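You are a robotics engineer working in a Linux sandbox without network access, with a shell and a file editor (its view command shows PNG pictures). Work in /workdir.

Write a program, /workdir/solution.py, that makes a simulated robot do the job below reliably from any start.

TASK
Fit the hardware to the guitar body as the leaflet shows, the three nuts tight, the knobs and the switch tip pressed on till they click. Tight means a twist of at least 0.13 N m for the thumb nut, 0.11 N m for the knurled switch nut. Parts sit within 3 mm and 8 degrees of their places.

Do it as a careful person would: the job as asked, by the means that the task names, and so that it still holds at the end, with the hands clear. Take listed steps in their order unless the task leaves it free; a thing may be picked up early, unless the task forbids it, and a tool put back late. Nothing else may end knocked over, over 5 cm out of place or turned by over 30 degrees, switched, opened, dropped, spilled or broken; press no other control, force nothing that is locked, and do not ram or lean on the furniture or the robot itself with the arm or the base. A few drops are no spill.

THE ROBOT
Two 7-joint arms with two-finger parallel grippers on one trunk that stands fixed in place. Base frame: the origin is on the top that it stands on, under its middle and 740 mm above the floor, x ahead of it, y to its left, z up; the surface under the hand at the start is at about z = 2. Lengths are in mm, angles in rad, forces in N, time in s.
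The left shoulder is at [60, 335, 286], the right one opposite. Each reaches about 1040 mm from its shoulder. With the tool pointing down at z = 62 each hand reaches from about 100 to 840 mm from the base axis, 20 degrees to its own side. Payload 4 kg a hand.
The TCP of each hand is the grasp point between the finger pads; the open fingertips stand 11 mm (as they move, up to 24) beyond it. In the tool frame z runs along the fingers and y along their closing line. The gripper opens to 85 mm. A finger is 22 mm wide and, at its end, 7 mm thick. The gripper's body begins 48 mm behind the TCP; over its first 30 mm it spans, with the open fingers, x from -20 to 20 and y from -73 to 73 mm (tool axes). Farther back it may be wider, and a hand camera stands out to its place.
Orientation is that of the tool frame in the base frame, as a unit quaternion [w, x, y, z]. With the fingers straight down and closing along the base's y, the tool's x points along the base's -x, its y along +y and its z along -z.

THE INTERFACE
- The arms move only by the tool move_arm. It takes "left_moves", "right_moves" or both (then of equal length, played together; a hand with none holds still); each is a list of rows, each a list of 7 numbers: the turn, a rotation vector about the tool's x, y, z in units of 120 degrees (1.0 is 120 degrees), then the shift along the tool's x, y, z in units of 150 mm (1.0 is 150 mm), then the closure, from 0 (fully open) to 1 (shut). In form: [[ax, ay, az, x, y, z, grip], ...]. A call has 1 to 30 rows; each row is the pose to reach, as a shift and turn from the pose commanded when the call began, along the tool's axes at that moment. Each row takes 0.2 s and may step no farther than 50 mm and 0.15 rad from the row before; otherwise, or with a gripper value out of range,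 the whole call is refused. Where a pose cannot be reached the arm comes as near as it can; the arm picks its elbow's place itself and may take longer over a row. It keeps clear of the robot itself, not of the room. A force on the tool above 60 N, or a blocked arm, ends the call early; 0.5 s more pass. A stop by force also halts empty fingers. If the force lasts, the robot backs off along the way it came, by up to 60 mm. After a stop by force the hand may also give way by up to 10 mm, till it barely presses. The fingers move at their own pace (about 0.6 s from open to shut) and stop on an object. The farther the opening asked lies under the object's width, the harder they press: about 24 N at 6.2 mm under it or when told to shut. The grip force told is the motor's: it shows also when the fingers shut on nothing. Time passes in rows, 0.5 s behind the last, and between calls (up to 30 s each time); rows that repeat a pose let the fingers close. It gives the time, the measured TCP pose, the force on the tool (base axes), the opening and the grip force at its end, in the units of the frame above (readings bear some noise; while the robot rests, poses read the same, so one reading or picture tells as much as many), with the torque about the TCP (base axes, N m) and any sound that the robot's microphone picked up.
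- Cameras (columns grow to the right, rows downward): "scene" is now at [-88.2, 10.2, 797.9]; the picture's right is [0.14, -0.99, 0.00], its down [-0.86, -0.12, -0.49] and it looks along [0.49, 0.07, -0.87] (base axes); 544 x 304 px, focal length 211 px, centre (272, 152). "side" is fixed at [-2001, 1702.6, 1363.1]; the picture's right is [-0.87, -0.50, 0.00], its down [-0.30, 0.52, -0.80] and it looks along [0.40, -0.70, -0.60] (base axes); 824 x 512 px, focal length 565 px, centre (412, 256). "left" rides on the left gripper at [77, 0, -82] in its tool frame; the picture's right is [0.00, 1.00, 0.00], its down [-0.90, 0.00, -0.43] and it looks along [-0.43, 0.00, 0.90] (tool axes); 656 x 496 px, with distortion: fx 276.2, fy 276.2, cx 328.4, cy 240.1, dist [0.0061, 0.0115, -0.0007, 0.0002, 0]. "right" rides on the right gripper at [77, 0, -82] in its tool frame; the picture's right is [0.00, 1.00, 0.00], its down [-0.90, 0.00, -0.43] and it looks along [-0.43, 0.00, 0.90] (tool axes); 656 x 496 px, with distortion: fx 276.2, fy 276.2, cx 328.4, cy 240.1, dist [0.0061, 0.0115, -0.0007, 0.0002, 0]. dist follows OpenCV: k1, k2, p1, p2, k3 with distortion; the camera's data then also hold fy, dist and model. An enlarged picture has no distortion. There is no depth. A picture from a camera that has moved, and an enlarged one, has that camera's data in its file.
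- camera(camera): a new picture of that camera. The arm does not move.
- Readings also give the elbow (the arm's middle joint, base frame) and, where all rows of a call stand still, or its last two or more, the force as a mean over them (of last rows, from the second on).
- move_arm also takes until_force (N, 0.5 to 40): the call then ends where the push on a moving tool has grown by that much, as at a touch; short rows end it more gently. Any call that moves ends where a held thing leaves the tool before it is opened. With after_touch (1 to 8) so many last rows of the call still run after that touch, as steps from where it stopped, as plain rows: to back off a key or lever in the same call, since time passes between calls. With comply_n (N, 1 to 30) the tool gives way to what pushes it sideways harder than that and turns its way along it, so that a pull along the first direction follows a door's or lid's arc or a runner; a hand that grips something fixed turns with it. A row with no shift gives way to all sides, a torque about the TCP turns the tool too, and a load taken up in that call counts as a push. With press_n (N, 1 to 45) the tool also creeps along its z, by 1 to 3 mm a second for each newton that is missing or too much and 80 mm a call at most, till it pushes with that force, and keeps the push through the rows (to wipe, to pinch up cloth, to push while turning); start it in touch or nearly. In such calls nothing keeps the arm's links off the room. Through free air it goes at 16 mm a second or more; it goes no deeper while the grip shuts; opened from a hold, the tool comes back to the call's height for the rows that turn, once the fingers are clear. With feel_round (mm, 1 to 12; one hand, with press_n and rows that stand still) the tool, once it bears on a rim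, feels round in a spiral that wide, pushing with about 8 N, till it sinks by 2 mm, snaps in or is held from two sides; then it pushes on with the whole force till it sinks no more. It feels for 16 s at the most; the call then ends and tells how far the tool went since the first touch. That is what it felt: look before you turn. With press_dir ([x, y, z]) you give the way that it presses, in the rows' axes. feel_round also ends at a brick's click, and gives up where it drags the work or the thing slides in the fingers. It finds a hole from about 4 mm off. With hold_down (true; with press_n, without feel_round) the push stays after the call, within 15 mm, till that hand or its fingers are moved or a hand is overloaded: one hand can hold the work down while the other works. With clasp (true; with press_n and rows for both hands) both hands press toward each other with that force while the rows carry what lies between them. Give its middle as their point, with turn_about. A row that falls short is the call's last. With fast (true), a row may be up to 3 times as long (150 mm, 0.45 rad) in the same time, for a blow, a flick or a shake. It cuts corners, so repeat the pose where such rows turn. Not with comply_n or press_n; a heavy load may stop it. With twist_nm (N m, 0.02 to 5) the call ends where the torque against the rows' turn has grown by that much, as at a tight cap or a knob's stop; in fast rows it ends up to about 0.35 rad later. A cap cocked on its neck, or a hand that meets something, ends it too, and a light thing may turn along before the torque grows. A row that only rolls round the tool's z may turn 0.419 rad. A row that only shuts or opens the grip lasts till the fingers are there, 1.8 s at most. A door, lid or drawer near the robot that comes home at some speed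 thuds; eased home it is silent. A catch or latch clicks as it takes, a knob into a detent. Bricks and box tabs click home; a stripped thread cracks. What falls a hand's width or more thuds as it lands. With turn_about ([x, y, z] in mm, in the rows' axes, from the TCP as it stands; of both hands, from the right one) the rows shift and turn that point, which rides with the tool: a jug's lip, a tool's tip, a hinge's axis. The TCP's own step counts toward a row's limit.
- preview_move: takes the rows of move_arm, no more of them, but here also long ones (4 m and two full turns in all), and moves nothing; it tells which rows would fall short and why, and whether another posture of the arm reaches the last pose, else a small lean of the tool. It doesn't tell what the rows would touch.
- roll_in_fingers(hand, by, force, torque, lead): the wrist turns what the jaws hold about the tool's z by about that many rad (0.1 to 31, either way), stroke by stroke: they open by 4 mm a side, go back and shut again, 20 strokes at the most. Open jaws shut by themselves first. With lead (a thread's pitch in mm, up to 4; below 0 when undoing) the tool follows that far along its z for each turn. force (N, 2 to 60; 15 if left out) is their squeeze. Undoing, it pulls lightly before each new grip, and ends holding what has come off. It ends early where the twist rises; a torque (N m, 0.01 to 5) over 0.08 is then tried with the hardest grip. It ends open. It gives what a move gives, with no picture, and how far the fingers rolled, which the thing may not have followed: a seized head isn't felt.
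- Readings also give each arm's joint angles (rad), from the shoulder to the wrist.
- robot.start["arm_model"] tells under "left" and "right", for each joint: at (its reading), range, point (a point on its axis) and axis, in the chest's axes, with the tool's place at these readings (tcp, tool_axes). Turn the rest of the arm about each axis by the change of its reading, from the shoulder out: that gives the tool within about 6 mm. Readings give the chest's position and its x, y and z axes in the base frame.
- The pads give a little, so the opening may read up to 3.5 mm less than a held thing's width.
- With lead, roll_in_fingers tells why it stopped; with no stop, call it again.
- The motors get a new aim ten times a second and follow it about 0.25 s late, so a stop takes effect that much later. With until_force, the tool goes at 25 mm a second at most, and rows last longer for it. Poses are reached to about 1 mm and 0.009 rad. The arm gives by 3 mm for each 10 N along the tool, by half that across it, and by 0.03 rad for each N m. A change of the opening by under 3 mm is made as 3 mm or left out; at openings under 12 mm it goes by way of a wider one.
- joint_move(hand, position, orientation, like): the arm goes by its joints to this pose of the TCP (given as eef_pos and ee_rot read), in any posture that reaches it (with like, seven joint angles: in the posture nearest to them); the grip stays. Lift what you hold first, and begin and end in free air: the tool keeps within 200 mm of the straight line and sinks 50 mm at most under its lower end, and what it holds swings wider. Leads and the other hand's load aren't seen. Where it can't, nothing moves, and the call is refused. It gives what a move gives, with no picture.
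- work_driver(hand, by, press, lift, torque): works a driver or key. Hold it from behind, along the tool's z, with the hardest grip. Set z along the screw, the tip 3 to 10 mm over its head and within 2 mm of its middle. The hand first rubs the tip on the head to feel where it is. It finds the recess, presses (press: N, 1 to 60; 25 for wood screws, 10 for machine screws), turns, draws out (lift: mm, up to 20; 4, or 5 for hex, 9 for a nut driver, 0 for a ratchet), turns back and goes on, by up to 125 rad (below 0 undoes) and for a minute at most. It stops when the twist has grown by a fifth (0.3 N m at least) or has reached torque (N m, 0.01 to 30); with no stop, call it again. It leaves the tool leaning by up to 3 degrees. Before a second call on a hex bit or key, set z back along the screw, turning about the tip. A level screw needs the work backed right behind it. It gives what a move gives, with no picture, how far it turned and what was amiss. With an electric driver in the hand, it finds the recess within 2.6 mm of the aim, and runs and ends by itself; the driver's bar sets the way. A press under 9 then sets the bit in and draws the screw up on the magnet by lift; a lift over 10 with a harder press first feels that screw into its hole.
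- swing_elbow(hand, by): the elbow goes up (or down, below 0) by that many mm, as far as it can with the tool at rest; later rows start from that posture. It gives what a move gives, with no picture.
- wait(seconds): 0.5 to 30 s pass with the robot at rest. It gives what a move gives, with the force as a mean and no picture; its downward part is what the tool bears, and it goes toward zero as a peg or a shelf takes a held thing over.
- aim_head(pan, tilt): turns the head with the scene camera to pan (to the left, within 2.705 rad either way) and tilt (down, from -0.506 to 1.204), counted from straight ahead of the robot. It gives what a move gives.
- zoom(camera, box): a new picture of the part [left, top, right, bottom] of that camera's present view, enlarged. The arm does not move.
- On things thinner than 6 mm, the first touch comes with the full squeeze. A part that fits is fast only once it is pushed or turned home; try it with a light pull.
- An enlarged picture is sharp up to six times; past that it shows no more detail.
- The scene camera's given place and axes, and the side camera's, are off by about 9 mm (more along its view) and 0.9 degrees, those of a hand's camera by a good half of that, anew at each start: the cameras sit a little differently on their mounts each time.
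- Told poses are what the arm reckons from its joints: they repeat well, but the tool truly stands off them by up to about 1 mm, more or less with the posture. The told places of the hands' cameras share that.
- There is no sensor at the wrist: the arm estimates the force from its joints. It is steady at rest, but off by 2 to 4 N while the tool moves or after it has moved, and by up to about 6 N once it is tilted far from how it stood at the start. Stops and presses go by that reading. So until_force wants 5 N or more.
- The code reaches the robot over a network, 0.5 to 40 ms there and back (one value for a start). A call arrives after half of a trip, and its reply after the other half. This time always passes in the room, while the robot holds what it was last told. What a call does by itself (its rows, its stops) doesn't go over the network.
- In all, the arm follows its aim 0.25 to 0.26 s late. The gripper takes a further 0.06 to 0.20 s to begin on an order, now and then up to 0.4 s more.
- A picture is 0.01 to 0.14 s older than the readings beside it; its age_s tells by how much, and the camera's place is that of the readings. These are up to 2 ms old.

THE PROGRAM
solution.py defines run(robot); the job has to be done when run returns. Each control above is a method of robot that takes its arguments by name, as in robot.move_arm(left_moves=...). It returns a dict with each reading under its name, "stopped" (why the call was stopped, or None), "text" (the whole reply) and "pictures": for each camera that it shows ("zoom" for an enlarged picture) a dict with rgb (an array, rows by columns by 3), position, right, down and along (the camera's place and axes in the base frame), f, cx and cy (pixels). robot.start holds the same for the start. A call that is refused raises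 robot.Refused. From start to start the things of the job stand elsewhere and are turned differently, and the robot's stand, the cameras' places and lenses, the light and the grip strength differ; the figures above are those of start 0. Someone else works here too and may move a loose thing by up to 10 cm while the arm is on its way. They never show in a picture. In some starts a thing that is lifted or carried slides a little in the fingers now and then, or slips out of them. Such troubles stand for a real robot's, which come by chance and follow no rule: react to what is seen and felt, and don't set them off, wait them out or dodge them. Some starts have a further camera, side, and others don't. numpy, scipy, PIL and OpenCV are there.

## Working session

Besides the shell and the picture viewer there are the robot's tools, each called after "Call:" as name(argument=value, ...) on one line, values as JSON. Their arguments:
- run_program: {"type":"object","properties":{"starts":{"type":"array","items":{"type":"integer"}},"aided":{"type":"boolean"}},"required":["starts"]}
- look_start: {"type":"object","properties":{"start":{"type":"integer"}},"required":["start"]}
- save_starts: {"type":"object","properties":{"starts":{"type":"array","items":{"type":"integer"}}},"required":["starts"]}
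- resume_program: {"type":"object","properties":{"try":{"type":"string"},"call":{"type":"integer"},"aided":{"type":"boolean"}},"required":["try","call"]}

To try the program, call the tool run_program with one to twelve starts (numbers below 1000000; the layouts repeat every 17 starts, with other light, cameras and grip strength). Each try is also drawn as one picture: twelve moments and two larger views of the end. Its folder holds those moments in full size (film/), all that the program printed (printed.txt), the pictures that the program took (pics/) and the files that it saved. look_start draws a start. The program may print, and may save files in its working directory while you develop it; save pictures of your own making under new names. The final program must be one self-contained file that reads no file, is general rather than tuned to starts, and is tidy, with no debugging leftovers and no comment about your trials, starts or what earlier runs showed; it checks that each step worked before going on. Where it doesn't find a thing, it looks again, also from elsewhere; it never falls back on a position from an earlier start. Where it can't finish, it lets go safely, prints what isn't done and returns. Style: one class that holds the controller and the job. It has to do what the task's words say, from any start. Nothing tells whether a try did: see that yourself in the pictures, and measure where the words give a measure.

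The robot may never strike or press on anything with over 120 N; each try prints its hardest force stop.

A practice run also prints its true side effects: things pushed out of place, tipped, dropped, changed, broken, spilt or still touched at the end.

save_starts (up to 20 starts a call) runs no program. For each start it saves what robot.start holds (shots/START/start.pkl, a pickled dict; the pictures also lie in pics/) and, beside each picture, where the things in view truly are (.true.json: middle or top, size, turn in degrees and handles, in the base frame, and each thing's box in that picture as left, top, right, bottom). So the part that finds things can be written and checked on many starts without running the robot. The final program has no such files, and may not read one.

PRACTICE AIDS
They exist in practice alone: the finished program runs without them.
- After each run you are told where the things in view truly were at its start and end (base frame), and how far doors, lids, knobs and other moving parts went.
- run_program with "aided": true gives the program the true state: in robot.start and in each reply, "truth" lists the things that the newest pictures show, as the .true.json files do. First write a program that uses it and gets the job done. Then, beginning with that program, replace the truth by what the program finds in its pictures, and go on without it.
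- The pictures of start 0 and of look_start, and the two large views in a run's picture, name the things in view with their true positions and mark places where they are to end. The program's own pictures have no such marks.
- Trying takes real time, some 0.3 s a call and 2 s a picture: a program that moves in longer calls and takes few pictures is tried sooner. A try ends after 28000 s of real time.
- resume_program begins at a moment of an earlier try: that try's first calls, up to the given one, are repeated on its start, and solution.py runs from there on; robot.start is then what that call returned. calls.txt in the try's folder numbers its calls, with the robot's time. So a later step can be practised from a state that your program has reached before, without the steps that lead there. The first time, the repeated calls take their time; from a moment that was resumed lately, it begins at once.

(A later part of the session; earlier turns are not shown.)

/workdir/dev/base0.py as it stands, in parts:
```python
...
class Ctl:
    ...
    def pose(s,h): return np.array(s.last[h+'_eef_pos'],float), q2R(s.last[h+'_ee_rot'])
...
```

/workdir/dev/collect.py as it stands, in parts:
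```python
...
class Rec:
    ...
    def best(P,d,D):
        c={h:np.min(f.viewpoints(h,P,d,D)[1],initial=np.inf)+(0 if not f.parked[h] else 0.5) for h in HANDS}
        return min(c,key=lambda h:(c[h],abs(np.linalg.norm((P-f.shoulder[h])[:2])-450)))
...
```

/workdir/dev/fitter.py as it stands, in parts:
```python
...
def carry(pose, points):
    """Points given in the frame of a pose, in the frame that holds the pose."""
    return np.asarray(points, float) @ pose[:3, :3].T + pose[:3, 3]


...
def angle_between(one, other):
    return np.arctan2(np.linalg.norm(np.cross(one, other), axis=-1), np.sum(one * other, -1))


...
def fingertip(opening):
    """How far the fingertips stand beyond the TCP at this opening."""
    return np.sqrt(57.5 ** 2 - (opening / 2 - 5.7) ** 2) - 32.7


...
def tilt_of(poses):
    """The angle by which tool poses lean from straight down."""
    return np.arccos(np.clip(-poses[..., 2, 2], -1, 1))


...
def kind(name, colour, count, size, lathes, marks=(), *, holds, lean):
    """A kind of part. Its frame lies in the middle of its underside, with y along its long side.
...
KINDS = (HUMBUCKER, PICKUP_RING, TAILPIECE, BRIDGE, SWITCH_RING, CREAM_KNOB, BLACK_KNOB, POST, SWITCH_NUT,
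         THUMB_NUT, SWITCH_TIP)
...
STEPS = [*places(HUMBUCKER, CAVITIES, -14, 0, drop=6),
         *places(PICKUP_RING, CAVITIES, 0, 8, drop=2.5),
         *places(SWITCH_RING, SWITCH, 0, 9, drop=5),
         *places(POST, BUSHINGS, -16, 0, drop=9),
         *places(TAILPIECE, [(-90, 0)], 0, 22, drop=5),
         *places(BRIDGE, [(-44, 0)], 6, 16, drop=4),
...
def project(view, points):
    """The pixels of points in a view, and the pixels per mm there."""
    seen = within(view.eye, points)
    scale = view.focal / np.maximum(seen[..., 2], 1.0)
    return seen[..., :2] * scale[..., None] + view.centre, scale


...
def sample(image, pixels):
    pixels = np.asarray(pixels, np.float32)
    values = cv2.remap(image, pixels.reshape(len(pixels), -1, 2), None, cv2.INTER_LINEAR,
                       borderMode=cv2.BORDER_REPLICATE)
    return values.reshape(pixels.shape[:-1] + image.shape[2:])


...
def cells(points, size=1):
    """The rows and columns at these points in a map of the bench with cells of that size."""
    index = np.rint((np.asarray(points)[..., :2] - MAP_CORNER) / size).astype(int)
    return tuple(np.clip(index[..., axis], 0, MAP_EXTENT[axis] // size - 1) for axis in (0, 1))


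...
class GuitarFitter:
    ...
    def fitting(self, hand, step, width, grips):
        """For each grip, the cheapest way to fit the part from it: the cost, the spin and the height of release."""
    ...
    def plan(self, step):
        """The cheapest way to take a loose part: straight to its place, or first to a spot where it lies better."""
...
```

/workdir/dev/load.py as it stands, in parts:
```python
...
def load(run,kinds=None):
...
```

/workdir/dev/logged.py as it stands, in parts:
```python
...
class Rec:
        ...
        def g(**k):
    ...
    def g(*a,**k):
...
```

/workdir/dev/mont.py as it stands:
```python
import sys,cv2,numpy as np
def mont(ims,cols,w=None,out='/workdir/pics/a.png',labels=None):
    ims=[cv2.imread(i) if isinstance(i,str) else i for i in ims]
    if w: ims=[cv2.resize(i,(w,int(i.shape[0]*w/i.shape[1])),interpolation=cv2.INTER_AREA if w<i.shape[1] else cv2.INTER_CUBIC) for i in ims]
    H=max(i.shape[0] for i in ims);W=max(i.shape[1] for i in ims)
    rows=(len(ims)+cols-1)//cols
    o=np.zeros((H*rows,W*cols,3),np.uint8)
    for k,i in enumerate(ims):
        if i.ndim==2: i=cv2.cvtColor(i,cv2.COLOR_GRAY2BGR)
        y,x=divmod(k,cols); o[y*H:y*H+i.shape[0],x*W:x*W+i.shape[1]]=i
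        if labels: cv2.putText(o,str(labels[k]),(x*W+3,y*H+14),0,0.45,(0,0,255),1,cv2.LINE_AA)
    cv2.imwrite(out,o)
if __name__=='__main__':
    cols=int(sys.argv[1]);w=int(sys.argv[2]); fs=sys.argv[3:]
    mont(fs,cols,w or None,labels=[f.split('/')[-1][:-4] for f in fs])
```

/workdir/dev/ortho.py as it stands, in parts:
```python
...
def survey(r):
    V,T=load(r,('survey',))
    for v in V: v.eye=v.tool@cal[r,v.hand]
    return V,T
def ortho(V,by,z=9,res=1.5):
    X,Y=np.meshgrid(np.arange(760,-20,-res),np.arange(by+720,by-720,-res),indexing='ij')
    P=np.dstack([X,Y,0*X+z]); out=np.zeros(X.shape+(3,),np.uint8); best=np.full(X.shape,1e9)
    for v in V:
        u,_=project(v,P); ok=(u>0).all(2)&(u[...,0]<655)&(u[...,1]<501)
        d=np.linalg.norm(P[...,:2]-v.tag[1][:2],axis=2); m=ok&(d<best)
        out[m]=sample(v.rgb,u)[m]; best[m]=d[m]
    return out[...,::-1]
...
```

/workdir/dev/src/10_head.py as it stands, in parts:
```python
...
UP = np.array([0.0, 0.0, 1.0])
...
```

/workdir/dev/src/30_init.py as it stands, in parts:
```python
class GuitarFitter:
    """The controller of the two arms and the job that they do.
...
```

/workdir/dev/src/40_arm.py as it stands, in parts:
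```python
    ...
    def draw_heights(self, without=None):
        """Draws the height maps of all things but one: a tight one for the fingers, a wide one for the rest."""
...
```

```bash
cd /workdir/dev; cat src/29b_pose.py; cat tworlds.py lv.py pv.py
```

```text
def part_edges(kind):
    return lambda view, pose: edges_seen(kind.solid, within(pose, view.eye[:3, 3]))


def part_sketch(kind, tolerance):
    """Like part_edges, but rougher and remembered from one search to the next."""
    def edges(view, pose):
        key = tuple(np.rint(9 * unit(within(pose, view.eye[:3, 3]) - kind.middle)))
        if key not in kind.sketches:
            points, steps = edges_seen(kind.solid, 180 * unit(np.array(key)) + kind.middle, tolerance / 2)
            kind.sketches[key] = points[::2], 2 * steps[::2]
        return kind.sketches[key]
    return edges


def attitudes(kind):
    """The ways in which a part may stand, lean or lie."""
    if kind.round:
        angles = [(yaw, tilt, 0) for tilt in range(0, 181, 15)
                  for yaw in np.linspace(0, 360, max(1, round(24 * np.sin(np.radians(tilt)))), endpoint=False)]
    else:
        leans = [(0, 0, 180), (14, 0, 360), (28, 0, 360), (0, 22, 360), (15, 22, 360), (-15, 22, 360)]
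        if kind is not PICKUP_RING:
            leans += [(0, 90, 360), (14, 90, 360), (-14, 90, 360), (0, 180, 180), (14, 180, 360)]
        angles = [(yaw, pitch, roll) for pitch, roll, span in leans for yaw in range(0, span, 6)]
    return Rotation.from_euler("ZXY", angles, degrees=True).as_matrix()


def judge(views, kind, pose):
    """A sighting of a part at a pose: how well the views bear it out."""
    found, whole = edge_support(views, pose, part_edges(kind))
    return SimpleNamespace(kind=kind, pose=pose, merit=found - 0.3 * whole, share=found / (whole + 1e-6))


def likeliest(sightings):
    return max(sightings, key=lambda sighting: sighting.merit)


def refit(views, kind, pose, spread, reaches):
    return judge(views, kind, fit(views, pose, part_edges(kind), kind.middle, spread, reaches))


def find_pose(views, kind, point, floors, doubt):
    """The sighting of a part that rests on one of the floors within the doubt of a point."""
    tolerance = 0.6 + kind.size.max() / 45
    axes = attitudes(kind)
    origins = np.c_[(point - axes @ kind.middle)[:, :2], -(axes[:, 2] @ kind.skin.T).min(1)]
    shifts = grid(*[np.arange(-doubt, doubt + 0.1, tolerance)] * 2, [0])
    reaches, sightings = [1.4 * tolerance, 0.8 * tolerance, 0.5 * tolerance, 0.4], []
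    for floor in floors:
        poses = search(views, frame(axes, origins + floor * UP), shifts, part_sketch(kind, tolerance), kind.middle,
                       tolerance)
        unlike = [pose for pose in poses[3:40] if pose[:3, 2] @ poses[0][:3, 2] < 0.5]
        sightings += [refit(views, kind, pose, [5, 5, 3, 0.2, 0.2, 0.2], reaches) for pose in [*poses[:3], *unlike[:2]]]
    return likeliest(sightings)


def find_in_fingers(view, kind, pose):
    """The sighting of a held part in the tool frame; it can only have slid and turned in the plane of the pads."""
    reaches, middle = [1.5, 0.9, 0.5, 0.3, 0.25], carry(pose, kind.middle)
    unmoved = refit([view], kind, pose, [0.6, 0.2, 1.2, 0.01, 0.03, 0.006], reaches)
    ray = unit((middle - view.eye[:3, 3]) * [1, 0, 1])
    angle, depth = grid(np.radians(np.arange(-24, 25, 4)), np.arange(-4, 13, 2.5)).T
    poses = frame(turn(angle[:, None] * [0, 1, 0]), middle + depth[:, None] * ray) @ shifted(pose, -middle)
    shifts = np.arange(-12, 12.1, 0.6)[:, None] * np.cross(ray, [0, 1, 0])
    slid = likeliest([refit([view], kind, guess, [2, 0.2, 4, 0.01, 0.1, 0.006], reaches)
                      for guess in search([view], poses, shifts, part_edges(kind), kind.middle, 0.6)[:4]])
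    return slid if slid.share > unmoved.share + 0.08 else unmoved


def colour_shares(views, kind, pose):
    """How much of a part's picture is of each colour."""
    shares = []
    for view in views:
        mask = np.zeros(view.rgb.shape[:2], np.uint8)
        pixels, scale = project(view, carry(pose, kind.skin))
        columns, rows = np.clip(np.rint(pixels), 0, np.array(mask.shape[::-1]) - 1).astype(int).T
        mask[rows, columns] = 1
        mask = cv2.morphologyEx(mask, cv2.MORPH_CLOSE, disc(kind.cell * scale.mean() + 1)) > 0
        layers = colours(view)
        shares.append([layers[name][mask].mean() for name in PART_COLOURS])
    return dict(zip(PART_COLOURS, np.mean(shares, 0)))


def body_edges(done, centre, radius):
    """The edges of the sockets and of the fitted parts within a radius of a point of the body."""
    parts = [(step.kind.solid, step.home) for step in done]
    near = [(solid, place) for solid, place in SOCKETS + parts if np.hypot(*(place[:2, 3] - centre[:2])) < radius + 45]
    known = {}

    def edges(view, pose):
        if id(view) not in known:
            eye, pieces = within(pose, view.eye[:3, 3]), []
            for solid, place in near:
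                points, steps = edges_seen(solid, within(place, eye))
                points = carry(place, points)
                keep = (points[:, 2] > -0.1) & (np.hypot(*(points - centre)[:, :2].T) < radius)
                for other, home in near:
                    if home is not place:
                        keep[keep] &= ~hidden(other, within(home, points[keep]), within(home, eye))
                pieces.append((points[keep], steps[keep]))
            known[id(view)] = joined(pieces)
        return known[id(view)]
    return edges


def board_edges(view, pose):
    return edges_seen(BOARD, within(pose, view.eye[:3, 3]))


def outline_points(corners):
    """Points 2 mm apart that fill an outline."""
    points = grid(*(np.arange(low, high, 2.0) for low, high in zip(corners.min(0)[:2], corners.max(0)[:2])), [0])
    return points[area(corners + [400, 0, 0])[cells(points + [400, 0, 0])]]


def rests(kind, width, grips):
    """The best way to set a part down from each grip: its cost, and the tool's pose over the origin of a floor.

    Upright is best, even from a lean; else the part is laid on its side, a step toward standing it up.
    """
    wristward = -grips[:, :3, 2]
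    flank = unit(wristward * [1, 1 if kind.round else 0, 0])
    points = np.vstack([finger_points(width, RELEASE_GAP), hand_points(width + 2 * RELEASE_GAP)])
    spare = np.where(points[:, 2] < -30, HAND_ROOM, FINGER_ROOM) + 0.3
    costs, poses = [], []
    for up, stage, limit in ((UP, 0, kind.lean), (flank, 9, 0.15), (-UP, 18, 0.15)):
        toward = swing(np.broadcast_to(up, wristward.shape), wristward)
        for share in (0, 0.5, 0.75, 1):
            lean = np.minimum(share * limit, np.linalg.norm(toward, axis=1))
            upward = (turn(unit(toward) * lean[:, None]) @ np.asarray(up)[..., None])[..., 0]
            parts = frame(turn(swing(upward, UP)))
            tools = parts @ grips
            lowest = (parts[:, 2, :3] @ kind.hull.T).min(1)
            drop = np.maximum(0, lowest - (tools[:, 2, :3] @ points.T - spare).min(1) - tools[:, 2, 3])
            cost = stage + 2 * (lean / limit) ** 2 + 0.3 * drop + tilt_of(tools) ** 2
            costs.append(np.where(drop < 2 + 12 * kind.lean, cost, np.inf))
            poses.append(shifted(tools, (drop - lowest)[:, None] * UP))
    best = np.argmin(costs, 0), np.arange(len(grips))
    return np.array(costs)[best], np.array(poses)[best]


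from tplan import *
def mk(r):
    f=world(r); return r,dict(body=f.body,leaflet=f.leaflet,boards=f.boards,loose=[(p.kind.name,p.pose) for p in f.loose],bumps=f.bumps,clutter=f.clutter,work_area=f.work_area,marked=f.marked)
if __name__=='__main__':
    with Pool(2) as P: W=dict(P.map(mk,RUNS))
    pickle.dump(W,open('worlds.pkl','wb')); print(list(W))
from load import *
from pv import files
def lv(run,*idx):
    L=pickle.load(open(f'/workdir/runs/{run}/log.pkl','rb')); F=files(run); out=[]
    for i in idx:
        v=SimpleNamespace(**[d for d in L['views'] if d['index']==i][0]); v.rgb=cv2.imread(F[i])[...,::-1].copy()
        v.tones=tones(v.rgb); v.soft=cv2.GaussianBlur(v.tones,(0,0),2); v.mount=L['mount'][v.hand]; out.append(v)
    return out,L
def draw(v,pose,edges,col=(0,0,255),im=None):
    im=v.rgb[...,::-1].copy() if im is None else im
    for u in trace(v,pose,edges)[1]: cv2.circle(im,tuple((u*16).astype(int)),14,col,-1,cv2.LINE_AA,4)
    return im
def P(o,z,yaw):
    z=unit(np.array(z,float)); a=np.radians(yaw); x=np.array([np.cos(a),np.sin(a),0]); x[2]=-(x@z)/z[2]; x=unit(x)
    return frame(np.c_[x,np.cross(z,x),z],o)
KN={k.name:k for k in KINDS}
import sys,glob
sys.path.insert(0,'/workdir/dev')
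from mont import mont
def files(run): return sorted(glob.glob(f'/workdir/runs/{run}/pics/*zoom.png'),key=lambda f:int(f.split('/')[-1].split('_')[0]))
if __name__=='__main__':
    cols,w=int(sys.argv[1]),int(sys.argv[2]); ims=[];lab=[]
    for a in sys.argv[3:]:
        if 'start' in a: run=a; F=files(run)
        else: ims.append(F[int(a)]); lab.append(run[9:]+' v'+a)
    mont(ims,cols,w,labels=lab)
```

```bash
cd /workdir/dev; cat tplan.py load.py ortho.py; ls /workdir/runs | tail -30; python3 - <<'E'
import pickle
W=pickle.load(open('worlds.pkl','rb'))
print(list(W))
E
```

```text
from ortho import *
import traceback
start=pickle.load(open('/workdir/shots/0/start.pkl','rb'))
RES=pickle.load(open('res.pkl','rb'))
def world(r,check=False):
    V,T=survey(r); V=[prep(v) for v in V]
    f=GuitarFitter(SimpleNamespace(start=start)); b=[t for t in T if t['name']=='guitar body'][0]
    f.overview=lambda:np.array(b['centre'])+[20,-40,0]; f.survey=lambda m:V
    def mb(views,hands=None):
        e=body_edges([],np.zeros(3),200); f.body=fit(views,f.body,e,np.zeros(3),[5,5,1,1e-4,1e-4,.03],[6,4,2.5,1.5,1]); f.draw_heights(); f.bs=np.divide(*edge_support(views,f.body,e,.6))
    f.measure_body=mb; f.log=[]
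    mine=[x for x in RES if x[0]==r]
    def ex(point,kind,doubt=14,hands=None):
        for _,t,p,*_ in mine:
            k=KN[t['name']]
            if np.abs(np.array(t['centre'][:2])-point[:2]).max()<14 and (k.colour,k.round)==(kind.colour,kind.round):
                return f.note(SimpleNamespace(kind=k,pose=p.copy()))
        f.log.append(f"x {kind.name[:7]} {point[:2]-f.leaflet[:2,3]*[0,1]}"); return None
    f.examine=ex
    f.find_bench(); f.nmine=len(mine)
    return f
def job(r):
    t0=time.time(); f=world(r); out=f"{r} boards {len(f.boards)} body {f.bs:.2f} z {f.body[2,3]:.1f} parts {len(f.loose)}/{f.nmine} {time.time()-t0:.0f}s "+' '.join(f.log[:12])
    if len(sys.argv)>1:
        for s in STEPS:
            if not any(p.kind is s.kind for p in f.loose): f.done.append(s); continue
            t0=time.time()
            try:
                p=f.plan(s); g=np.linalg.inv(p.part.pose)@p.pose; c,sp,l=f.fitting(p.hand,s,p.width,g[None])
                if p.cost>4 or len(sys.argv)>2: out+=f"\n   {s.kind.name[:10]:10s} T{tilt(p.part.pose):3.0f} {p.part.pose[:3,3].round()} {p.hand} {'direct' if p.direct else 'RELAY'} c{p.cost:.1f} w{p.width} gap{p.gap} pick{np.degrees(tilt_of(p.pose)):.0f} place{np.degrees(tilt_of(g)):.0f} lift{l[0]:.1f} tipz {carry(g,[0,0,fingertip(p.width)])} {time.time()-t0:.1f}s"
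                f.loose=[q for q in f.loose if q is not p.part]
            except RuntimeError as e: out+=f"\n   {s.kind.name} FAIL {e}"
            f.done.append(s); f.draw_heights()
    return out
if __name__=='__main__':
    with Pool(2) as P:
        for o in P.imap(job,RUNS if len(sys.argv)<3 else RUNS[:2]): print(o,flush=True)
import sys,glob,pickle,cv2,numpy as np,importlib,time
sys.path.insert(0,'/workdir/dev')
from mont import mont
import fitter
from fitter import *
np.set_printoptions(precision=2, suppress=True, linewidth=200)
def load(run,kinds=None):
    log,truth=pickle.load(open(f'/workdir/runs/{run}/log.pkl','rb'))
    fs=sorted(glob.glob(f'/workdir/runs/{run}/pics/*zoom.png'),key=lambda f:int(f.split('/')[-1].split('_')[0]))
    out=[]
    for tag,i,d in log:
        if kinds and tag[0] not in kinds: continue
        v=SimpleNamespace(**d); v.tag=tag; v.rgb=cv2.imread(fs[i])[...,::-1].copy(); v.eye=v.tool@CAMERA_MOUNT; out.append(v)
    return out,truth
from tparts import *
def survey(r):
    V,T=load(r,('survey',))
    for v in V: v.eye=v.tool@cal[r,v.hand]
    return V,T
def ortho(V,by,z=9,res=1.5):
    X,Y=np.meshgrid(np.arange(760,-20,-res),np.arange(by+720,by-720,-res),indexing='ij')
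    P=np.dstack([X,Y,0*X+z]); out=np.zeros(X.shape+(3,),np.uint8); best=np.full(X.shape,1e9)
    for v in V:
        u,_=project(v,P); ok=(u>0).all(2)&(u[...,0]<655)&(u[...,1]<501)
        d=np.linalg.norm(P[...,:2]-v.tag[1][:2],axis=2); m=ok&(d<best)
        out[m]=sample(v.rgb,u)[m]; best[m]=d[m]
    return out[...,::-1]
if __name__=='__main__':
    ims=[];lab=[]
    for r in [RUNS[int(i)] for i in sys.argv[1:]]:
        V,T=survey(r); by=[t for t in T if t['name']=='guitar body'][0]['centre'][1]
        ims.append(ortho(V,by)); lab.append(r)
    mont(ims,2,labels=lab)
    print(sorted({t['name'] for t in T}))
007_start7
007_start9
008_start0
009_start0
009_start14
010_start108
010_start126
010_start144
010_start162
010_start18
010_start180
010_start198
010_start216
010_start36
010_start54
010_start72
010_start90
011_start0
011_start7
012_start0
012_start7
013_start0
014_start1
014_start10
014_start2
014_start3
014_start4
014_start5
014_start6
014_start8
['009_start0', '009_start14', '010_start108', '010_start126', '010_start144', '010_start162', '010_start18', '010_start180', '010_start198', '010_start216', '010_start36', '010_start54', '010_start72', '010_start90']
```

```bash
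cd /workdir/dev; cat > wd.py <<'E'
from load import *
start=pickle.load(open('/workdir/shots/0/start.pkl','rb'))
W=pickle.load(open('/workdir/dev/worlds.pkl','rb')); KN={k.name:k for k in KINDS}
LAY={int(r.split('start')[1])%17:r for r in W}
def world(L):
    w=W[LAY[L]]; f=GuitarFitter(SimpleNamespace(start=start))
    f.body,f.leaflet,f.boards,f.bumps,f.clutter,f.work_area,f.marked=w['body'],w['leaflet'],w['boards'],list(w['bumps']),w['clutter'].copy(),w['work_area'],w['marked']
    f.loose=[SimpleNamespace(kind=KN[n],pose=p.copy()) for n,p in w['loose']]; f.draw_heights(); return f
def tilt(p): return np.degrees(angle_between(p[:3,2],UP))
E
cat > tp2.py <<'E'
from wd import *
from multiprocessing import Pool
def job(L):
    f=world(L); out=f"L{L} parts {len(f.loose)}"
    for s in STEPS:
        if not any(p.kind is s.kind for p in f.loose): f.done.append(s); out+=f"\n   {s.kind.name} MISSING"; continue
        t0=time.time()
        try:
            p=f.plan(s); g=np.linalg.inv(p.part.pose)@p.pose; c,sp,l=f.fitting(p.hand,s,p.width,g[None])
            if p.cost>4.5: out+=f"\n   {s.kind.name[:10]:10s} T{tilt(p.part.pose):3.0f} {p.part.pose[:3,3].round()} {p.hand} {'direct' if p.direct else 'RELAY'} c{p.cost:.1f} w{p.width} gap{p.gap} pick{np.degrees(tilt_of(p.pose)):.0f} place{np.degrees(tilt_of(g)):.0f} lift{l[0]:.1f} tipz {carry(g,[0,0,fingertip(p.width)])} {time.time()-t0:.1f}s"
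            f.loose=[q for q in f.loose if q is not p.part]
        except RuntimeError as e:
            q=[p for p in f.loose if p.kind is s.kind][0]
            out+=f"\n   {s.kind.name} FAIL {e} {q.pose[:3,3]} z{q.pose[:3,2]} near "+' '.join(f"{o.kind.name[:8]}:{cKDTree(carry(o.pose,o.kind.skin)).query(carry(q.pose,q.kind.skin))[0].min():.0f}" for o in f.loose if o is not q and np.linalg.norm(o.pose[:2,3]-q.pose[:2,3])<80)
            f.loose=[p for p in f.loose if p is not q]
        f.done.append(s); f.draw_heights()
    return out
if __name__=='__main__':
    with Pool(2) as P:
        for o in P.imap(job,[int(a) for a in sys.argv[1:]] or sorted(LAY)): print(o,flush=True)
E
export OMP_NUM_THREADS=1 OPENBLAS_NUM_THREADS=1; time python3 tp2.py
```

```text
L0 parts 15
   bridge MISSING
   knurled sw T  1 [ 216. -409.   -1.] left RELAY c6.6 w18.6 gap6.0 pick20 place20 lift0.0 tipz [ 1.91 -7.14  5.53] 0.4s
   switch tip MISSING
L1 parts 16
   bridge     T  1 [151. 467.  -0.] left direct c8.9 w14 gap6.0 pick40 place40 lift0.0 tipz [0.   7.03 8.79] 0.2s
   thumb nut  T  0 [424. 506.  18.] left RELAY c5.3 w17.8 gap6.0 pick0 place0 lift0.0 tipz [-0.   0.   1.5] 1.3s
   switch tip MISSING
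   cream tone T149 [485. 445.  18.] left RELAY c16.4 w21.8 gap6.0 pick1 place150 lift0.0 tipz [-0.    0.21 14.13] 0.5s
L2 parts 15
   knurled sw T  1 [ 603. -266.   -1.] right RELAY c7.8 w18.6 gap6.0 pick20 place20 lift0.0 tipz [-1.82  6.81  6.47] 0.6s
   thumb nut  T  1 [460. 416.  -0.] left RELAY c5.5 w17.8 gap6.0 pick1 place0 lift0.0 tipz [0.  7.5 1.5] 0.6s
   thumb nut MISSING
   switch tip T 91 [ 289. -402.    6.] left RELAY c14.5 w17 gap6.0 pick18 place90 lift0.0 tipz [ 3.18 -7.42  8.5 ] 0.9s
   cream tone knob MISSING
L3 parts 17
   thumb nut  T  0 [190. 425.  -0.] left RELAY c6.0 w17.8 gap6.0 pick30 place30 lift0.0 tipz [-6.49 -3.75  6.52] 0.5s
   switch tip T 87 [ 382. -317.    5.] right direct c8.4 w11.4 gap6.0 pick37 place50 lift0.0 tipz [-3.14  3.14 -0.07] 1.2s
L4 parts 17
   pickup rin T  0 [ 260. -402.   -0.] left direct c5.7 w47 gap6.0 pick20 place20 lift0.0 tipz [0.   3.76 5.37] 0.4s
   thumb nut  T  1 [318. 466.   0.] left RELAY c6.2 w17.8 gap6.0 pick1 place0 lift0.0 tipz [-0.   7.5  1.5] 0.6s
   switch tip FAIL there is no room for the fingers [ 567.38 -179.85    4.35] z[-0.51  0.86  0.02] near 
L5 parts 16
   humbucker  T 20 [ 259. -348.   14.] right direct c4.6 w70 gap6.0 pick26 place10 lift3.2 tipz [-3.77  0.   13.48] 0.3s
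   pickup ring MISSING
   tailpiece  T 90 [442. 467.  10.] left RELAY c9.2 w14 gap6.0 pick0 place90 lift0.0 tipz [-2.5 -0.   7. ] 0.4s
   bridge     T 90 [443. 300.   7.] left RELAY c8.5 w15 gap6.0 pick10 place90 lift0.0 tipz [2.95 0.52 7.5 ] 0.4s
   thumb nut  T  1 [259. 465.  19.] left RELAY c5.2 w17.8 gap6.0 pick19 place20 lift0.0 tipz [-6.99 -4.04  4.25] 1.3s
   thumb nut  T  1 [136. 466.  19.] left RELAY c5.9 w17.8 gap6.0 pick29 place30 lift0.0 tipz [-3.75 -6.49  6.52] 0.6s
   switch tip FAIL there is no room for the fingers [ 218.37 -215.      5.24] z[-0.29 -0.96  0.03] near 
L6 parts 17
   pickup rin T 23 [ 117. -209.   12.] left RELAY c6.6 w9.5 gap6.0 pick5 place20 lift13.4 tipz [  9.78 -40.2   -0.95] 0.4s
   tailpiece FAIL there is no room for the fingers [531.78 354.03  10.1 ] z[ 0.11 -0.99  0.09] near 
   thumb nut  T  1 [368. 351.   0.] left RELAY c5.9 w17.8 gap6.0 pick10 place10 lift0.0 tipz [-2.05 -7.64  2.85] 0.6s
   switch tip T 88 [ 505. -330.    4.] right direct c7.5 w11.4 gap6.0 pick58 place30 lift0.0 tipz [ 0.   -6.25  1.82] 1.1s
L7 parts 16
   pickup rin T  1 [ 312. -417.    0.] right RELAY c5.0 w9.5 gap6.0 pick1 place0 lift7.7 tipz [ -0.  -40.2   1. ] 0.4s
   tailpiece FAIL there is no room for the fingers [459.39 415.41  -0.65] z[-0.    0.01  1.  ] near 
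   knurled switch nut FAIL there is no room for the fingers [ 427.35 -389.7     8.32] z[ 0.04 -1.    0.01] near 
   thumb nut  T  1 [192. 432.  -0.] right RELAY c6.6 w17.8 gap6.0 pick20 place20 lift0.0 tipz [-0.    7.39  6.13] 0.6s
   switch tip T 86 [ 514. -222.    6.] left RELAY c17.5 w11.4 gap3.2 pick19 place80 lift0.0 tipz [ 0.05 -0.2   1.97] 1.9s
   cream tone knob MISSING
L8 parts 13
   tailpiece  T 90 [502. 451.  10.] left RELAY c8.4 w14 gap6.0 pick19 place90 lift0.0 tipz [4.74 5.98 7.  ] 0.3s
   bridge     T  0 [508. 211.   1.] left RELAY c12.2 w14 gap3.2 pick50 place50 lift0.0 tipz [0.   2.95 8.24] 0.2s
   knurled switch nut MISSING
   thumb nut MISSING
   switch tip MISSING
   black volume knob MISSING
L9 parts 15
   pickup rin T 29 [ 319. -239.   14.] right RELAY c5.9 w9.5 gap6.0 pick9 place20 lift11.8 tipz [  5.47 -40.2    0.67] 0.7s
   bridge pos T 71 [292. 239.   3.] right RELAY c7.0 w17.6 gap6.0 pick11 place60 lift21.3 tipz [ 0.    2.33 12.84] 2.8s
   knurled switch nut MISSING
   switch tip MISSING
   cream tone T 86 [137. 432.   9.] left direct c7.8 w21.8 gap6.0 pick47 place40 lift1.3 tipz [-2.38  1.37  3.55] 1.1s
L10 parts 14
   humbucker  T 85 [ 325. -344.   17.] left RELAY c6.1 w70 gap6.0 pick25 place60 lift22.3 tipz [8.23 0.   7.05] 0.6s
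   pickup ring MISSING
   knurled switch nut MISSING
   switch tip MISSING
   cream tone knob FAIL there is no room for the fingers [308.89 161.91   9.6 ] z[-0.12 -0.99  0.01] near 
L11 parts 14
   humbucker MISSING
   bridge post MISSING
   knurled sw T180 [ 545. -234.    7.] right RELAY c21.5 w18.6 gap6.0 pick40 place140 lift0.0 tipz [-5.55 -1.49 -0.92] 0.7s
   thumb nut  T  1 [462. 252.   0.] left RELAY c5.3 w17.8 gap6.0 pick1 place0 lift0.0 tipz [ 0.  -4.   1.5] 0.8s
   switch tip MISSING
L12 parts 16
   pickup rin T  0 [ 561. -507.   -1.] right RELAY c11.2 w9.5 gap1.8 pick0 place0 lift6.7 tipz [-7.5 40.2  2. ] 0.3s
   knurled switch nut MISSING
   thumb nut  T158 [266. 244.  12.] right RELAY c15.3 w17.8 gap6.0 pick10 place150 lift0.0 tipz [0.64 2.38 8.23] 1.7s
   thumb nut  T164 [400. 245.  11.] left RELAY c16.8 w17.8 gap6.0 pick5 place160 lift0.0 tipz [0.8  2.97 7.75] 0.9s
   switch tip T 88 [ 173. -345.    4.] left RELAY c18.5 w11.4 gap1.8 pick10 place80 lift0.0 tipz [-0.18  0.1   1.97] 1.6s
   cream tone T 86 [306. 471.   9.] right direct c5.7 w21.8 gap6.0 pick36 place50 lift1.0 tipz [-0.   -1.53  5.21] 1.2s
   black volu T179 [197. 309.  17.] left RELAY c16.3 w21.8 gap6.0 pick30 place150 lift0.0 tipz [-1.75  0.    9.53] 0.6s
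L14 parts 13
   humbucker MISSING
   pickup rin T  0 [  229. -1042.    -1.] right RELAY c8.1 w4 gap6.0 pick0 place0 lift6.7 tipz [21.5 -0.   2. ] 0.2s
   tailpiece  T 90 [ 435. -142.    9.] right RELAY c8.0 w14 gap6.0 pick10 place90 lift0.0 tipz [3.45 0.61 7.  ] 0.3s
   knurled switch nut MISSING
   thumb nut MISSING
   switch tip MISSING
real	1m37.085s
user	3m3.940s
sys	0m3.256s
```

```bash
cd /workdir/dev; cat > tp3.py <<'E'
from wd import *
import ortho
ims=[];lab=[]
for L,n,xy in [(4,'switch tip',(567,-180)),(5,'switch tip',(218,-215)),(6,'tailpiece',(531,354)),(7,'tailpiece',(459,415)),(7,'knurled switch nut',(427,-390)),(10,'cream tone knob',(309,162))]:
    f=world(L); r,c=cells(np.array(xy,float))
    h=f.tight[r-100:r+100,c-100:c+100][::-1,::-1]
    im=cv2.applyColorMap(np.clip(h*4,0,255).astype(np.uint8),cv2.COLORMAP_JET); ims.append(cv2.resize(im,(400,400),interpolation=cv2.INTER_NEAREST)); lab.append(f'L{L} {n}')
    V,T=ortho.survey(LAY[L])
    X,Y=np.meshgrid(np.arange(xy[0]+100,xy[0]-100,-.5),np.arange(xy[1]+100,xy[1]-100,-.5),indexing='ij'); P=np.dstack([X,Y,0*X+9]); out=np.zeros(X.shape+(3,),np.uint8); best=np.full(X.shape,1e9)
    for v in V:
        u,_=project(v,P); ok=(u>0).all(2)&(u[...,0]<655)&(u[...,1]<495); d=np.linalg.norm(P[...,:2]-v.tag[1][:2],axis=2); m=ok&(d<best); out[m]=sample(v.rgb,u)[m]; best[m]=d[m]
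    ims.append(out[...,::-1].copy()); lab.append('')
mont(ims,4,400,labels=lab)
E
python3 tp3.py
```

```text
(no output)
```

View /workdir/pics/a.png

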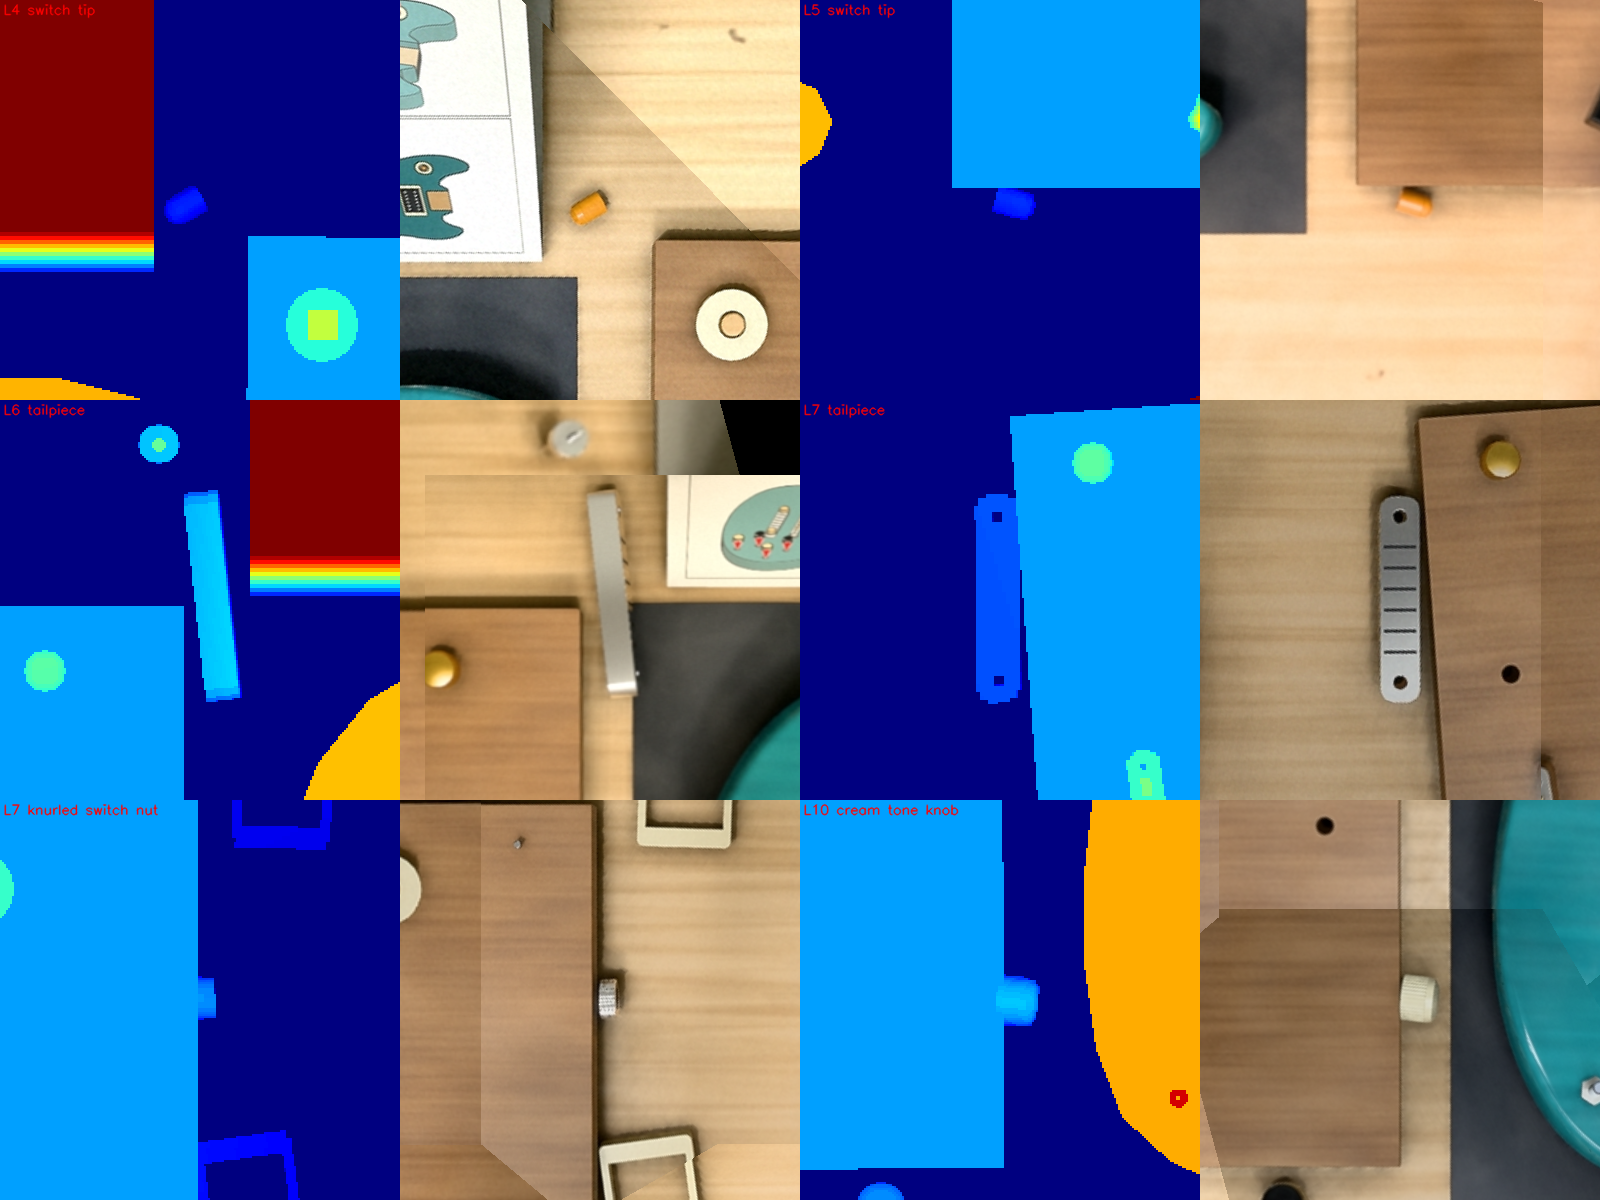

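```bash
cd /workdir; ls runs/014_start1 | head -20; ls shots/1 shots/1/pics; cd dev; cat > exstat.py <<'E'
import re,sys,glob,json,numpy as np,os
from load import *
KN={k.name:k for k in KINDS}
def truth(L):
    T={}
    for f in glob.glob(f'/workdir/shots/{L}/**/*.true.json',recursive=True):
        d=json.load(open(f)); d=d if isinstance(d,list) else d.get('things') or d
        for t in d: T[(t['name'],tuple(np.round(t['centre'])))]=t
    return list(T.values())
if __name__=='__main__':
  for run in sorted(glob.glob(f'/workdir/runs/{sys.argv[1]}_start*')):
    L=int(run.split('start')[1])%17; T=truth(L); lines=open(run+'/log.txt').read().split('\n'); out=[]; nx=0
    for i,l in enumerate(lines):
        if l.startswith('attempt'): break
        if l.strip().startswith('examine'): nx+=1
        m=re.match(r'\s*= \{kind=(.*) pose=<\[(.*?)\] z\[(.*?)\].* share=([\d.]+)',l)
        if m:
            k=KN[m[1]]; p=np.array(m[2].split(),float)+np.array(m[3].split(),float)*k.size[2]/2
            t=min(T,key=lambda t:np.linalg.norm(np.array(t['centre'][:2])-p[:2])); d=np.linalg.norm(np.array(t['centre'])-p)
            out.append(f"{k.name[:9]}:{float(m[4]):.2f}"+('' if t['name']==k.name and d<5 else f"[FALSE {p.round()} {t['name']} d{d:.0f}]"))
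    print(os.path.basename(run),nx,' '.join(out))
E
python3 exstat.py 014; python3 exstat.py 012
```

```text
calls.txt
film
film.png
log.pkl
log.txt
pics
printed.txt
solution.py
shots/1:
pics
start.pkl

shots/1/pics:
000_left.json
000_left.png
000_left.true.json
000_right.json
000_right.png
000_right.true.json
000_scene.json
000_scene.png
000_scene.true.json
000_side.json
000_side.png
000_side.true.json
014_start1 7 switch ri:0.82 cream ton:0.61 knurled s:0.76 bridge po:0.66[FALSE [ 83. 564.  15.] bridge d119] cream ton:0.68 switch ti:0.74[FALSE [ 553. -106.    8.] knurled switch nut d45]
014_start10 6 tailpiece:0.84 black vol:0.66 black vol:0.66 switch ti:0.76[FALSE [ 541. -465.   23.] switch ring d35] thumb nut:0.65 thumb nut:0.67
014_start2 5 tailpiece:0.82 black vol:0.63 black vol:0.65 thumb nut:0.71[FALSE [177. 338.   6.] cream tone knob d64] thumb nut:0.63
014_start3 14 pickup ri:0.76 bridge:0.74 cream ton:0.57 cream ton:0.57 knurled s:0.74 bridge po:0.65 bridge po:0.61[FALSE [125. 431.  16.] thumb nut d67]
014_start4 6 cream ton:0.59 knurled s:0.74 bridge po:0.56 cream ton:0.59 black vol:0.64 black vol:0.65
014_start5 20 bridge po:0.54[FALSE [216. 474.  18.] knob board d96] bridge po:0.62 knurled s:0.75 switch ti:0.78[FALSE [ 215. -223.    5.] humbucker d137]
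014_start6 6 tailpiece:0.65 black vol:0.67 black vol:0.65[FALSE [203. 470.   8.] cream tone knob d102] thumb nut:0.65 switch ti:0.77[FALSE [ 505. -322.    6.] pickup ring d63] thumb nut:0.69
014_start8 14 bridge:0.78 cream ton:0.59 bridge po:0.64 bridge po:0.71[FALSE [182. 234.  16.] black volume knob d64] knurled s:0.74 bridge:0.67 cream ton:0.57 knurled s:0.72 cream ton:0.61 bridge po:0.67[FALSE [182. 234.  16.] black volume knob d64] bridge po:0.63
012_start0 28 humbucker:0.89 humbucker:0.81 pickup ri:0.82 pickup ri:0.85 tailpiece:0.79 bridge:0.65 switch ri:0.87 humbucker:0.85 humbucker:0.85 humbucker:0.74 pickup ri:0.87 pickup ri:0.90 tailpiece:0.74 bridge:0.69 switch ri:0.81 cream ton:0.56 cream ton:0.59 black vol:0.66 black vol:0.60 bridge po:0.66[FALSE [113. 160.  16.] thumb nut d56] knurled s:0.79 bridge po:0.62 switch ti:0.77[FALSE [ 452. -235.    5.] switch ring d59] thumb nut:0.66 thumb nut:0.63
012_start7 34 humbucker:0.82 humbucker:0.87 pickup ri:0.84 humbucker:0.75 humbucker:0.89 pickup ri:0.87 pickup ri:0.84 tailpiece:0.79 bridge:0.70 switch ri:0.86 cream ton:0.59 bridge po:0.67[FALSE [157. 241.  16.] cream tone knob d114] humbucker:0.86 humbucker:0.70 humbucker:0.81 humbucker:0.78 pickup ri:0.83 pickup ri:0.88 tailpiece:0.81 bridge:0.72 switch ri:0.78 cream ton:0.61 cream ton:0.62 black vol:0.65 black vol:0.65 bridge po:0.67[FALSE [158. 242.  16.] cream tone knob d112] bridge po:0.63 knurled s:0.49 thumb nut:0.61 thumb nut:0.68[FALSE [192. 433.   6.] cream tone knob d87] switch ti:0.81
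```

```bash
cd /workdir/dev; grep -nE "examine|= \{kind|find_pose|pic v" ../runs/014_start5/log.txt | sed -n 1,150p | grep -B5 -E "^[0-9]+: +=" | cut -c1-220 | head -60; grep -n "share=0.4[5-9]\|share=0.5[0-5]" ../runs/014_start*/log.txt | grep " = {kind" | grep -v find_pose | cut -c1-200
```

```text
143:   pic v46 right at [248. 362.  70.] tilt26 aimerr [ 0.44 -0.74  0.3 ] q[ 1.1  1.  -0.5  1.3  0.6  0.5 -0.3]
144:   find_pose [[v45 v46] cream tone knob [214.   476.    14.75] [0 17.5] 14] = {kind=cream tone knob pose=<[211.52 479.97   5.4 ] z[ 0.26 -0.44  0.86] yaw30.09> merit=-8.294 share=0.239}
145:   find_pose [[v45 v46] switch ring [214.   476.    14.75] [0 17.5 25.5] 14] = {kind=switch ring pose=<[208.38 469.4   11.49] z[-0.06  0.9   0.43] yaw-175.02> merit=-11.21 share=0.204}
146:   find_pose [[v45 v46] bridge post [214.   476.    14.75] [0 17.5] 14] = {kind=bridge post pose=<[216.2  474.12   1.69] z[0. 0. 1.] yaw-0.00> merit=26.69 share=0.539}
147:   find_pose [[v45 v46] knurled switch nut [214.   476.    14.75] [0 17.5] 14] = {kind=knurled switch nut pose=<[216.71 473.32   2.69] z[-0.    0.26  0.97] yaw180.00> merit=-4.924 share=0.264}
148:   = {kind=bridge post pose=<[216.2  474.12   1.69] z[0. 0. 1.] yaw-0.00> merit=26.69 share=0.539}
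--
153:   pic v48 left at [493. 318. 101.] tilt9 aimerr [-0.42 -0.3   0.91] q[-0.   0.5 -0.1  2.   0.2  0.5 -0.5]
154:   find_pose [[v47 v48] cream tone knob [556.   394.    14.75] [0 17.5] 14] = {kind=cream tone knob pose=<[555.63 400.5    3.72] z[-0.05 -0.31  0.95] yaw-0.76> merit=-4.052 share=0.27}
155:   find_pose [[v47 v48] switch ring [556.   394.    14.75] [0 17.5 25.5] 14] = {kind=switch ring pose=<[562.97 395.73  33.54] z[-0.5  -0.81 -0.3 ] yaw-31.51> merit=-15.604 share=0.167}
156:   find_pose [[v47 v48] bridge post [556.   394.    14.75] [0 17.5] 14] = {kind=bridge post pose=<[553.29 396.12   0.11] z[0.   0.02 1.  ] yaw-0.00> merit=35.342 share=0.619}
157:   find_pose [[v47 v48] knurled switch nut [556.   394.    14.75] [0 17.5] 14] = {kind=knurled switch nut pose=<[552.88 394.86  14.92] z[0.05 0.08 1.  ] yaw-0.17> merit=-3.668 share=0.274}
158:   = {kind=bridge post pose=<[553.29 396.12   0.11] z[0.   0.02 1.  ] yaw-0.00> merit=35.342 share=0.619}
--
161:   pic v50 left at [ 371. -373.   92.] tilt17 aimerr [ 0.4  -0.71  0.2 ] q[ 1.   1.1 -0.4  0.8  0.5  1.  -0.3]
162:   find_pose [[v49 v50] cream tone knob [ 428.   -376.     14.75] [0 17.5] 14] = {kind=cream tone knob pose=<[ 449.48 -381.83   30.83] z[-0.89  0.31 -0.33] yaw-108.98> merit=-0.604 share=0.295}
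163:   find_pose [[v49 v50] switch ring [ 428.   -376.     14.75] [0 17.5 25.5] 14] = {kind=switch ring pose=<[ 425.58 -376.72    6.11] z[-0.3  -0.13 -0.95] yaw-60.67> merit=-10.309 share=0.245}
164:   find_pose [[v49 v50] bridge post [ 428.   -376.     14.75] [0 17.5] 14] = {kind=bridge post pose=<[ 424.27 -384.03   24.41] z[ 0.06  0.37 -0.93] yaw178.52> merit=11.415 share=0.403}
165:   find_pose [[v49 v50] knurled switch nut [ 428.   -376.     14.75] [0 17.5] 14] = {kind=knurled switch nut pose=<[ 425.49 -377.08   -0.51] z[ 0.   -0.02  1.  ] yaw0.20> merit=63.494 share=0.754}
166:   = {kind=knurled switch nut pose=<[ 425.49 -377.08   -0.51] z[ 0.   -0.02  1.  ] yaw0.00> merit=63.494 share=0.754}
../runs/014_start3/log.txt:440:    = {kind=cream tone knob pose=<[404.51 379.45  30.98] z[ 0.99 -0.12  0.02] yaw72.28> merit=19.076 share=0.472}
../runs/014_start3/log.txt:450:    = {kind=bridge post pose=<[334.24 175.16  51.95] z[0.44 0.89 0.13] yaw-22.83> merit=27.238 share=0.505}
../runs/014_start3/log.txt:698:     = {kind=cream tone knob pose=<[352.96 523.59  -0.36] z[-0.  0.  1.] yaw0.00> merit=35.908 share=0.541}
../runs/014_start5/log.txt:148:   = {kind=bridge post pose=<[216.2  474.12   1.69] z[0. 0. 1.] yaw-0.00> merit=26.69 share=0.539}
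../runs/014_start5/log.txt:935:    = {kind=cream tone knob pose=<[346.89 426.31  16.32] z[ 0.   -0.02  1.  ] yaw0.00> merit=34.919 share=0.549}
```

```bash
cd /workdir/dev; tail -qn1 ../runs/014_start*/log.txt; tail -n2 ../runs/014_start4/calls.txt | cut -c1-200; grep -E "^attempt|^find_bench|^calibrate| take_stock| measure_body" ../runs/014_start4/log.txt; grep -h -A1 "move_arm .*\[10 \[" ../runs/014_start*/log.txt | grep -v TEXT | sed -E 's/.*STOP=//' | cut -c1-330 | head -30; grep -h "roll_in" ../runs/014_start*/log.txt | sed -E 's/.*-> //' | cut -c1-260 | head -24
```

```text
END cpu 216.937044347 calls 777 pics 197
END cpu 57.839111023 calls 284 pics 61
END cpu 70.355510501 calls 291 pics 49
END cpu 367.652572663 calls 973 pics 240
END cpu 74.519768698 calls 300 pics 54
END cpu 889.986910687 calls 2178 pics 599
END cpu 74.236232408 calls 351 pics 63
END cpu 155.698283734 calls 349 pics 73
299 679.6 s joint_move
300 681.3 s wait
calibrate [left] #0 cpu2
calibrate [right] #12 cpu3
find_bench [] #26 cpu4
 measure_body [[v8 v9 v10 v11 v12 v13 v14 v15 v16 v17 v18 v19]] #102 cpu36
 take_stock [[v8 v9 v10 v11 v12 v13 v14 v15 v16 v17 v18 v19] 8] #119 cpu37
attempt [step0] #168 cpu63
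attempt [step1] #204 cpu66
attempt [step2] #245 cpu69
attempt [step3] #281 cpu72
attempt [step3] #289 cpu73
attempt [step3] #292 cpu73
t649.9 [430.0, 89.6, 79.3] F[0.1, 0.2, -0.6] M[-0.01, -0.03, -0.08] w27.5 STOP=None {'fingers rolled': 15.882, 'strokes': 6}
t719.8 [429.4, 88.9, 76.8] F[-0.4, 0.8, -0.8] M[-0.17, -0.18, -0.1] w27.5 STOP=None {'fingers rolled': 15.708, 'strokes': 6}
t779.8 [429.7, 88.9, 75.1] F[0.0, 0.6, -1.7] M[-0.05, -0.07, -0.07] w27.5 STOP=the twist at the wrist rose to the torque asked for {'fingers rolled': 9.442, 'strokes': 6}
t449.2 [322.8, 19.1, 92.0] F[-0.4, 1.3, 0.5] M[-0.29, 0.03, 0.05] w27.4 STOP=None {'fingers rolled': 16.406, 'strokes': 6}
t519.5 [322.8, 19.7, 90.0] F[0.4, 0.9, 1.0] M[-0.12, 0.1, 0.0] w26.3 STOP=None {'fingers rolled': 15.708, 'strokes': 6}
t579.4 [322.9, 19.8, 89.1] F[0.2, 0.6, -0.9] M[-0.06, 0.18, 0.02] w26.3 STOP=the twist at the wrist rose to the torque asked for {'fingers rolled': 9.442, 'strokes': 6}
t707.7 [404.1, 15.2, 91.9] F[0.1, -0.7, 0.7] M[-0.02, 0.15, 0.15] w26.3 STOP=None {'fingers rolled': 16.057, 'strokes': 6}
t777.5 [404.2, 15.4, 90.7] F[0.0, -0.2, 0.6] M[0.1, 0.04, 0.09] w26.3 STOP=None {'fingers rolled': 15.708, 'strokes': 6}
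t846.0 [404.3, 15.6, 89.4] F[0.4, 0.0, 2.1] M[-0.18, -0.04, 0.22] w26.6 STOP=the twist at the wrist rose to the torque asked for {'fingers rolled': 9.634, 'strokes': 7}
t630.2 [405.5, 114.3, 93.0] F[0.5, 0.3, -1.5] M[0.14, -0.03, 0.0] w27.3 STOP=None {'fingers rolled': 16.406, 'strokes': 6}
t700.2 [405.7, 114.9, 90.2] F[-0.6, 0.9, -1.3] M[0.15, -0.24, -0.03] w26.1 STOP=None {'fingers rolled': 15.708, 'strokes': 6}
t760.1 [405.7, 114.8, 89.2] F[0.1, 1.3, -1.6] M[0.01, -0.05, 0.12] w26.1 STOP=the twist at the wrist rose to the torque asked for {'fingers rolled': 9.652, 'strokes': 6}
t1053.8 [437.9, -63.5, 87.0] F[-0.2, 0.7, 0.0] M[-0.02, -0.08, -0.03] w4.1 STOP=the grip shut on nothing {'fingers rolled': 3.665, 'strokes': 2}
t590.0 [307.9, 211.6, 92.3] F[2.6, -1.1, 1.0] M[0.32, 0.27, 0.05] w26.3 STOP=None {'fingers rolled': 16.93, 'strokes': 6}
t659.3 [308.2, 211.7, 91.2] F[3.2, -0.3, -0.3] M[0.08, 0.54, -0.03] w26.3 STOP=None {'fingers rolled': 15.359, 'strokes': 6}
t722.8 [308.3, 212.6, 89.6] F[3.1, -0.6, 1.3] M[0.11, 0.54, -0.12] w26.3 STOP=the twist at the wrist rose to the torque asked for {'fingers rolled': 9.913, 'strokes': 6}
t861.6 [389.7, 212.4, 90.0] F[3.8, 1.0, 0.0] M[-0.06, 0.6, -0.04] w26.3 STOP=None {'fingers rolled': 16.581, 'strokes': 6}
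t931.9 [390.2, 211.8, 87.6] F[1.9, -0.7, 0.4] M[0.29, 0.26, -0.07] w26.3 STOP=None {'fingers rolled': 15.708, 'strokes': 6}
t971.5 [390.5, 211.9, 87.3] F[2.2, -0.5, 1.4] M[0.12, 0.4, -0.13] w26.3 STOP=the twist at the wrist rose to the torque asked for {'fingers rolled': 5.882, 'strokes': 4}
```

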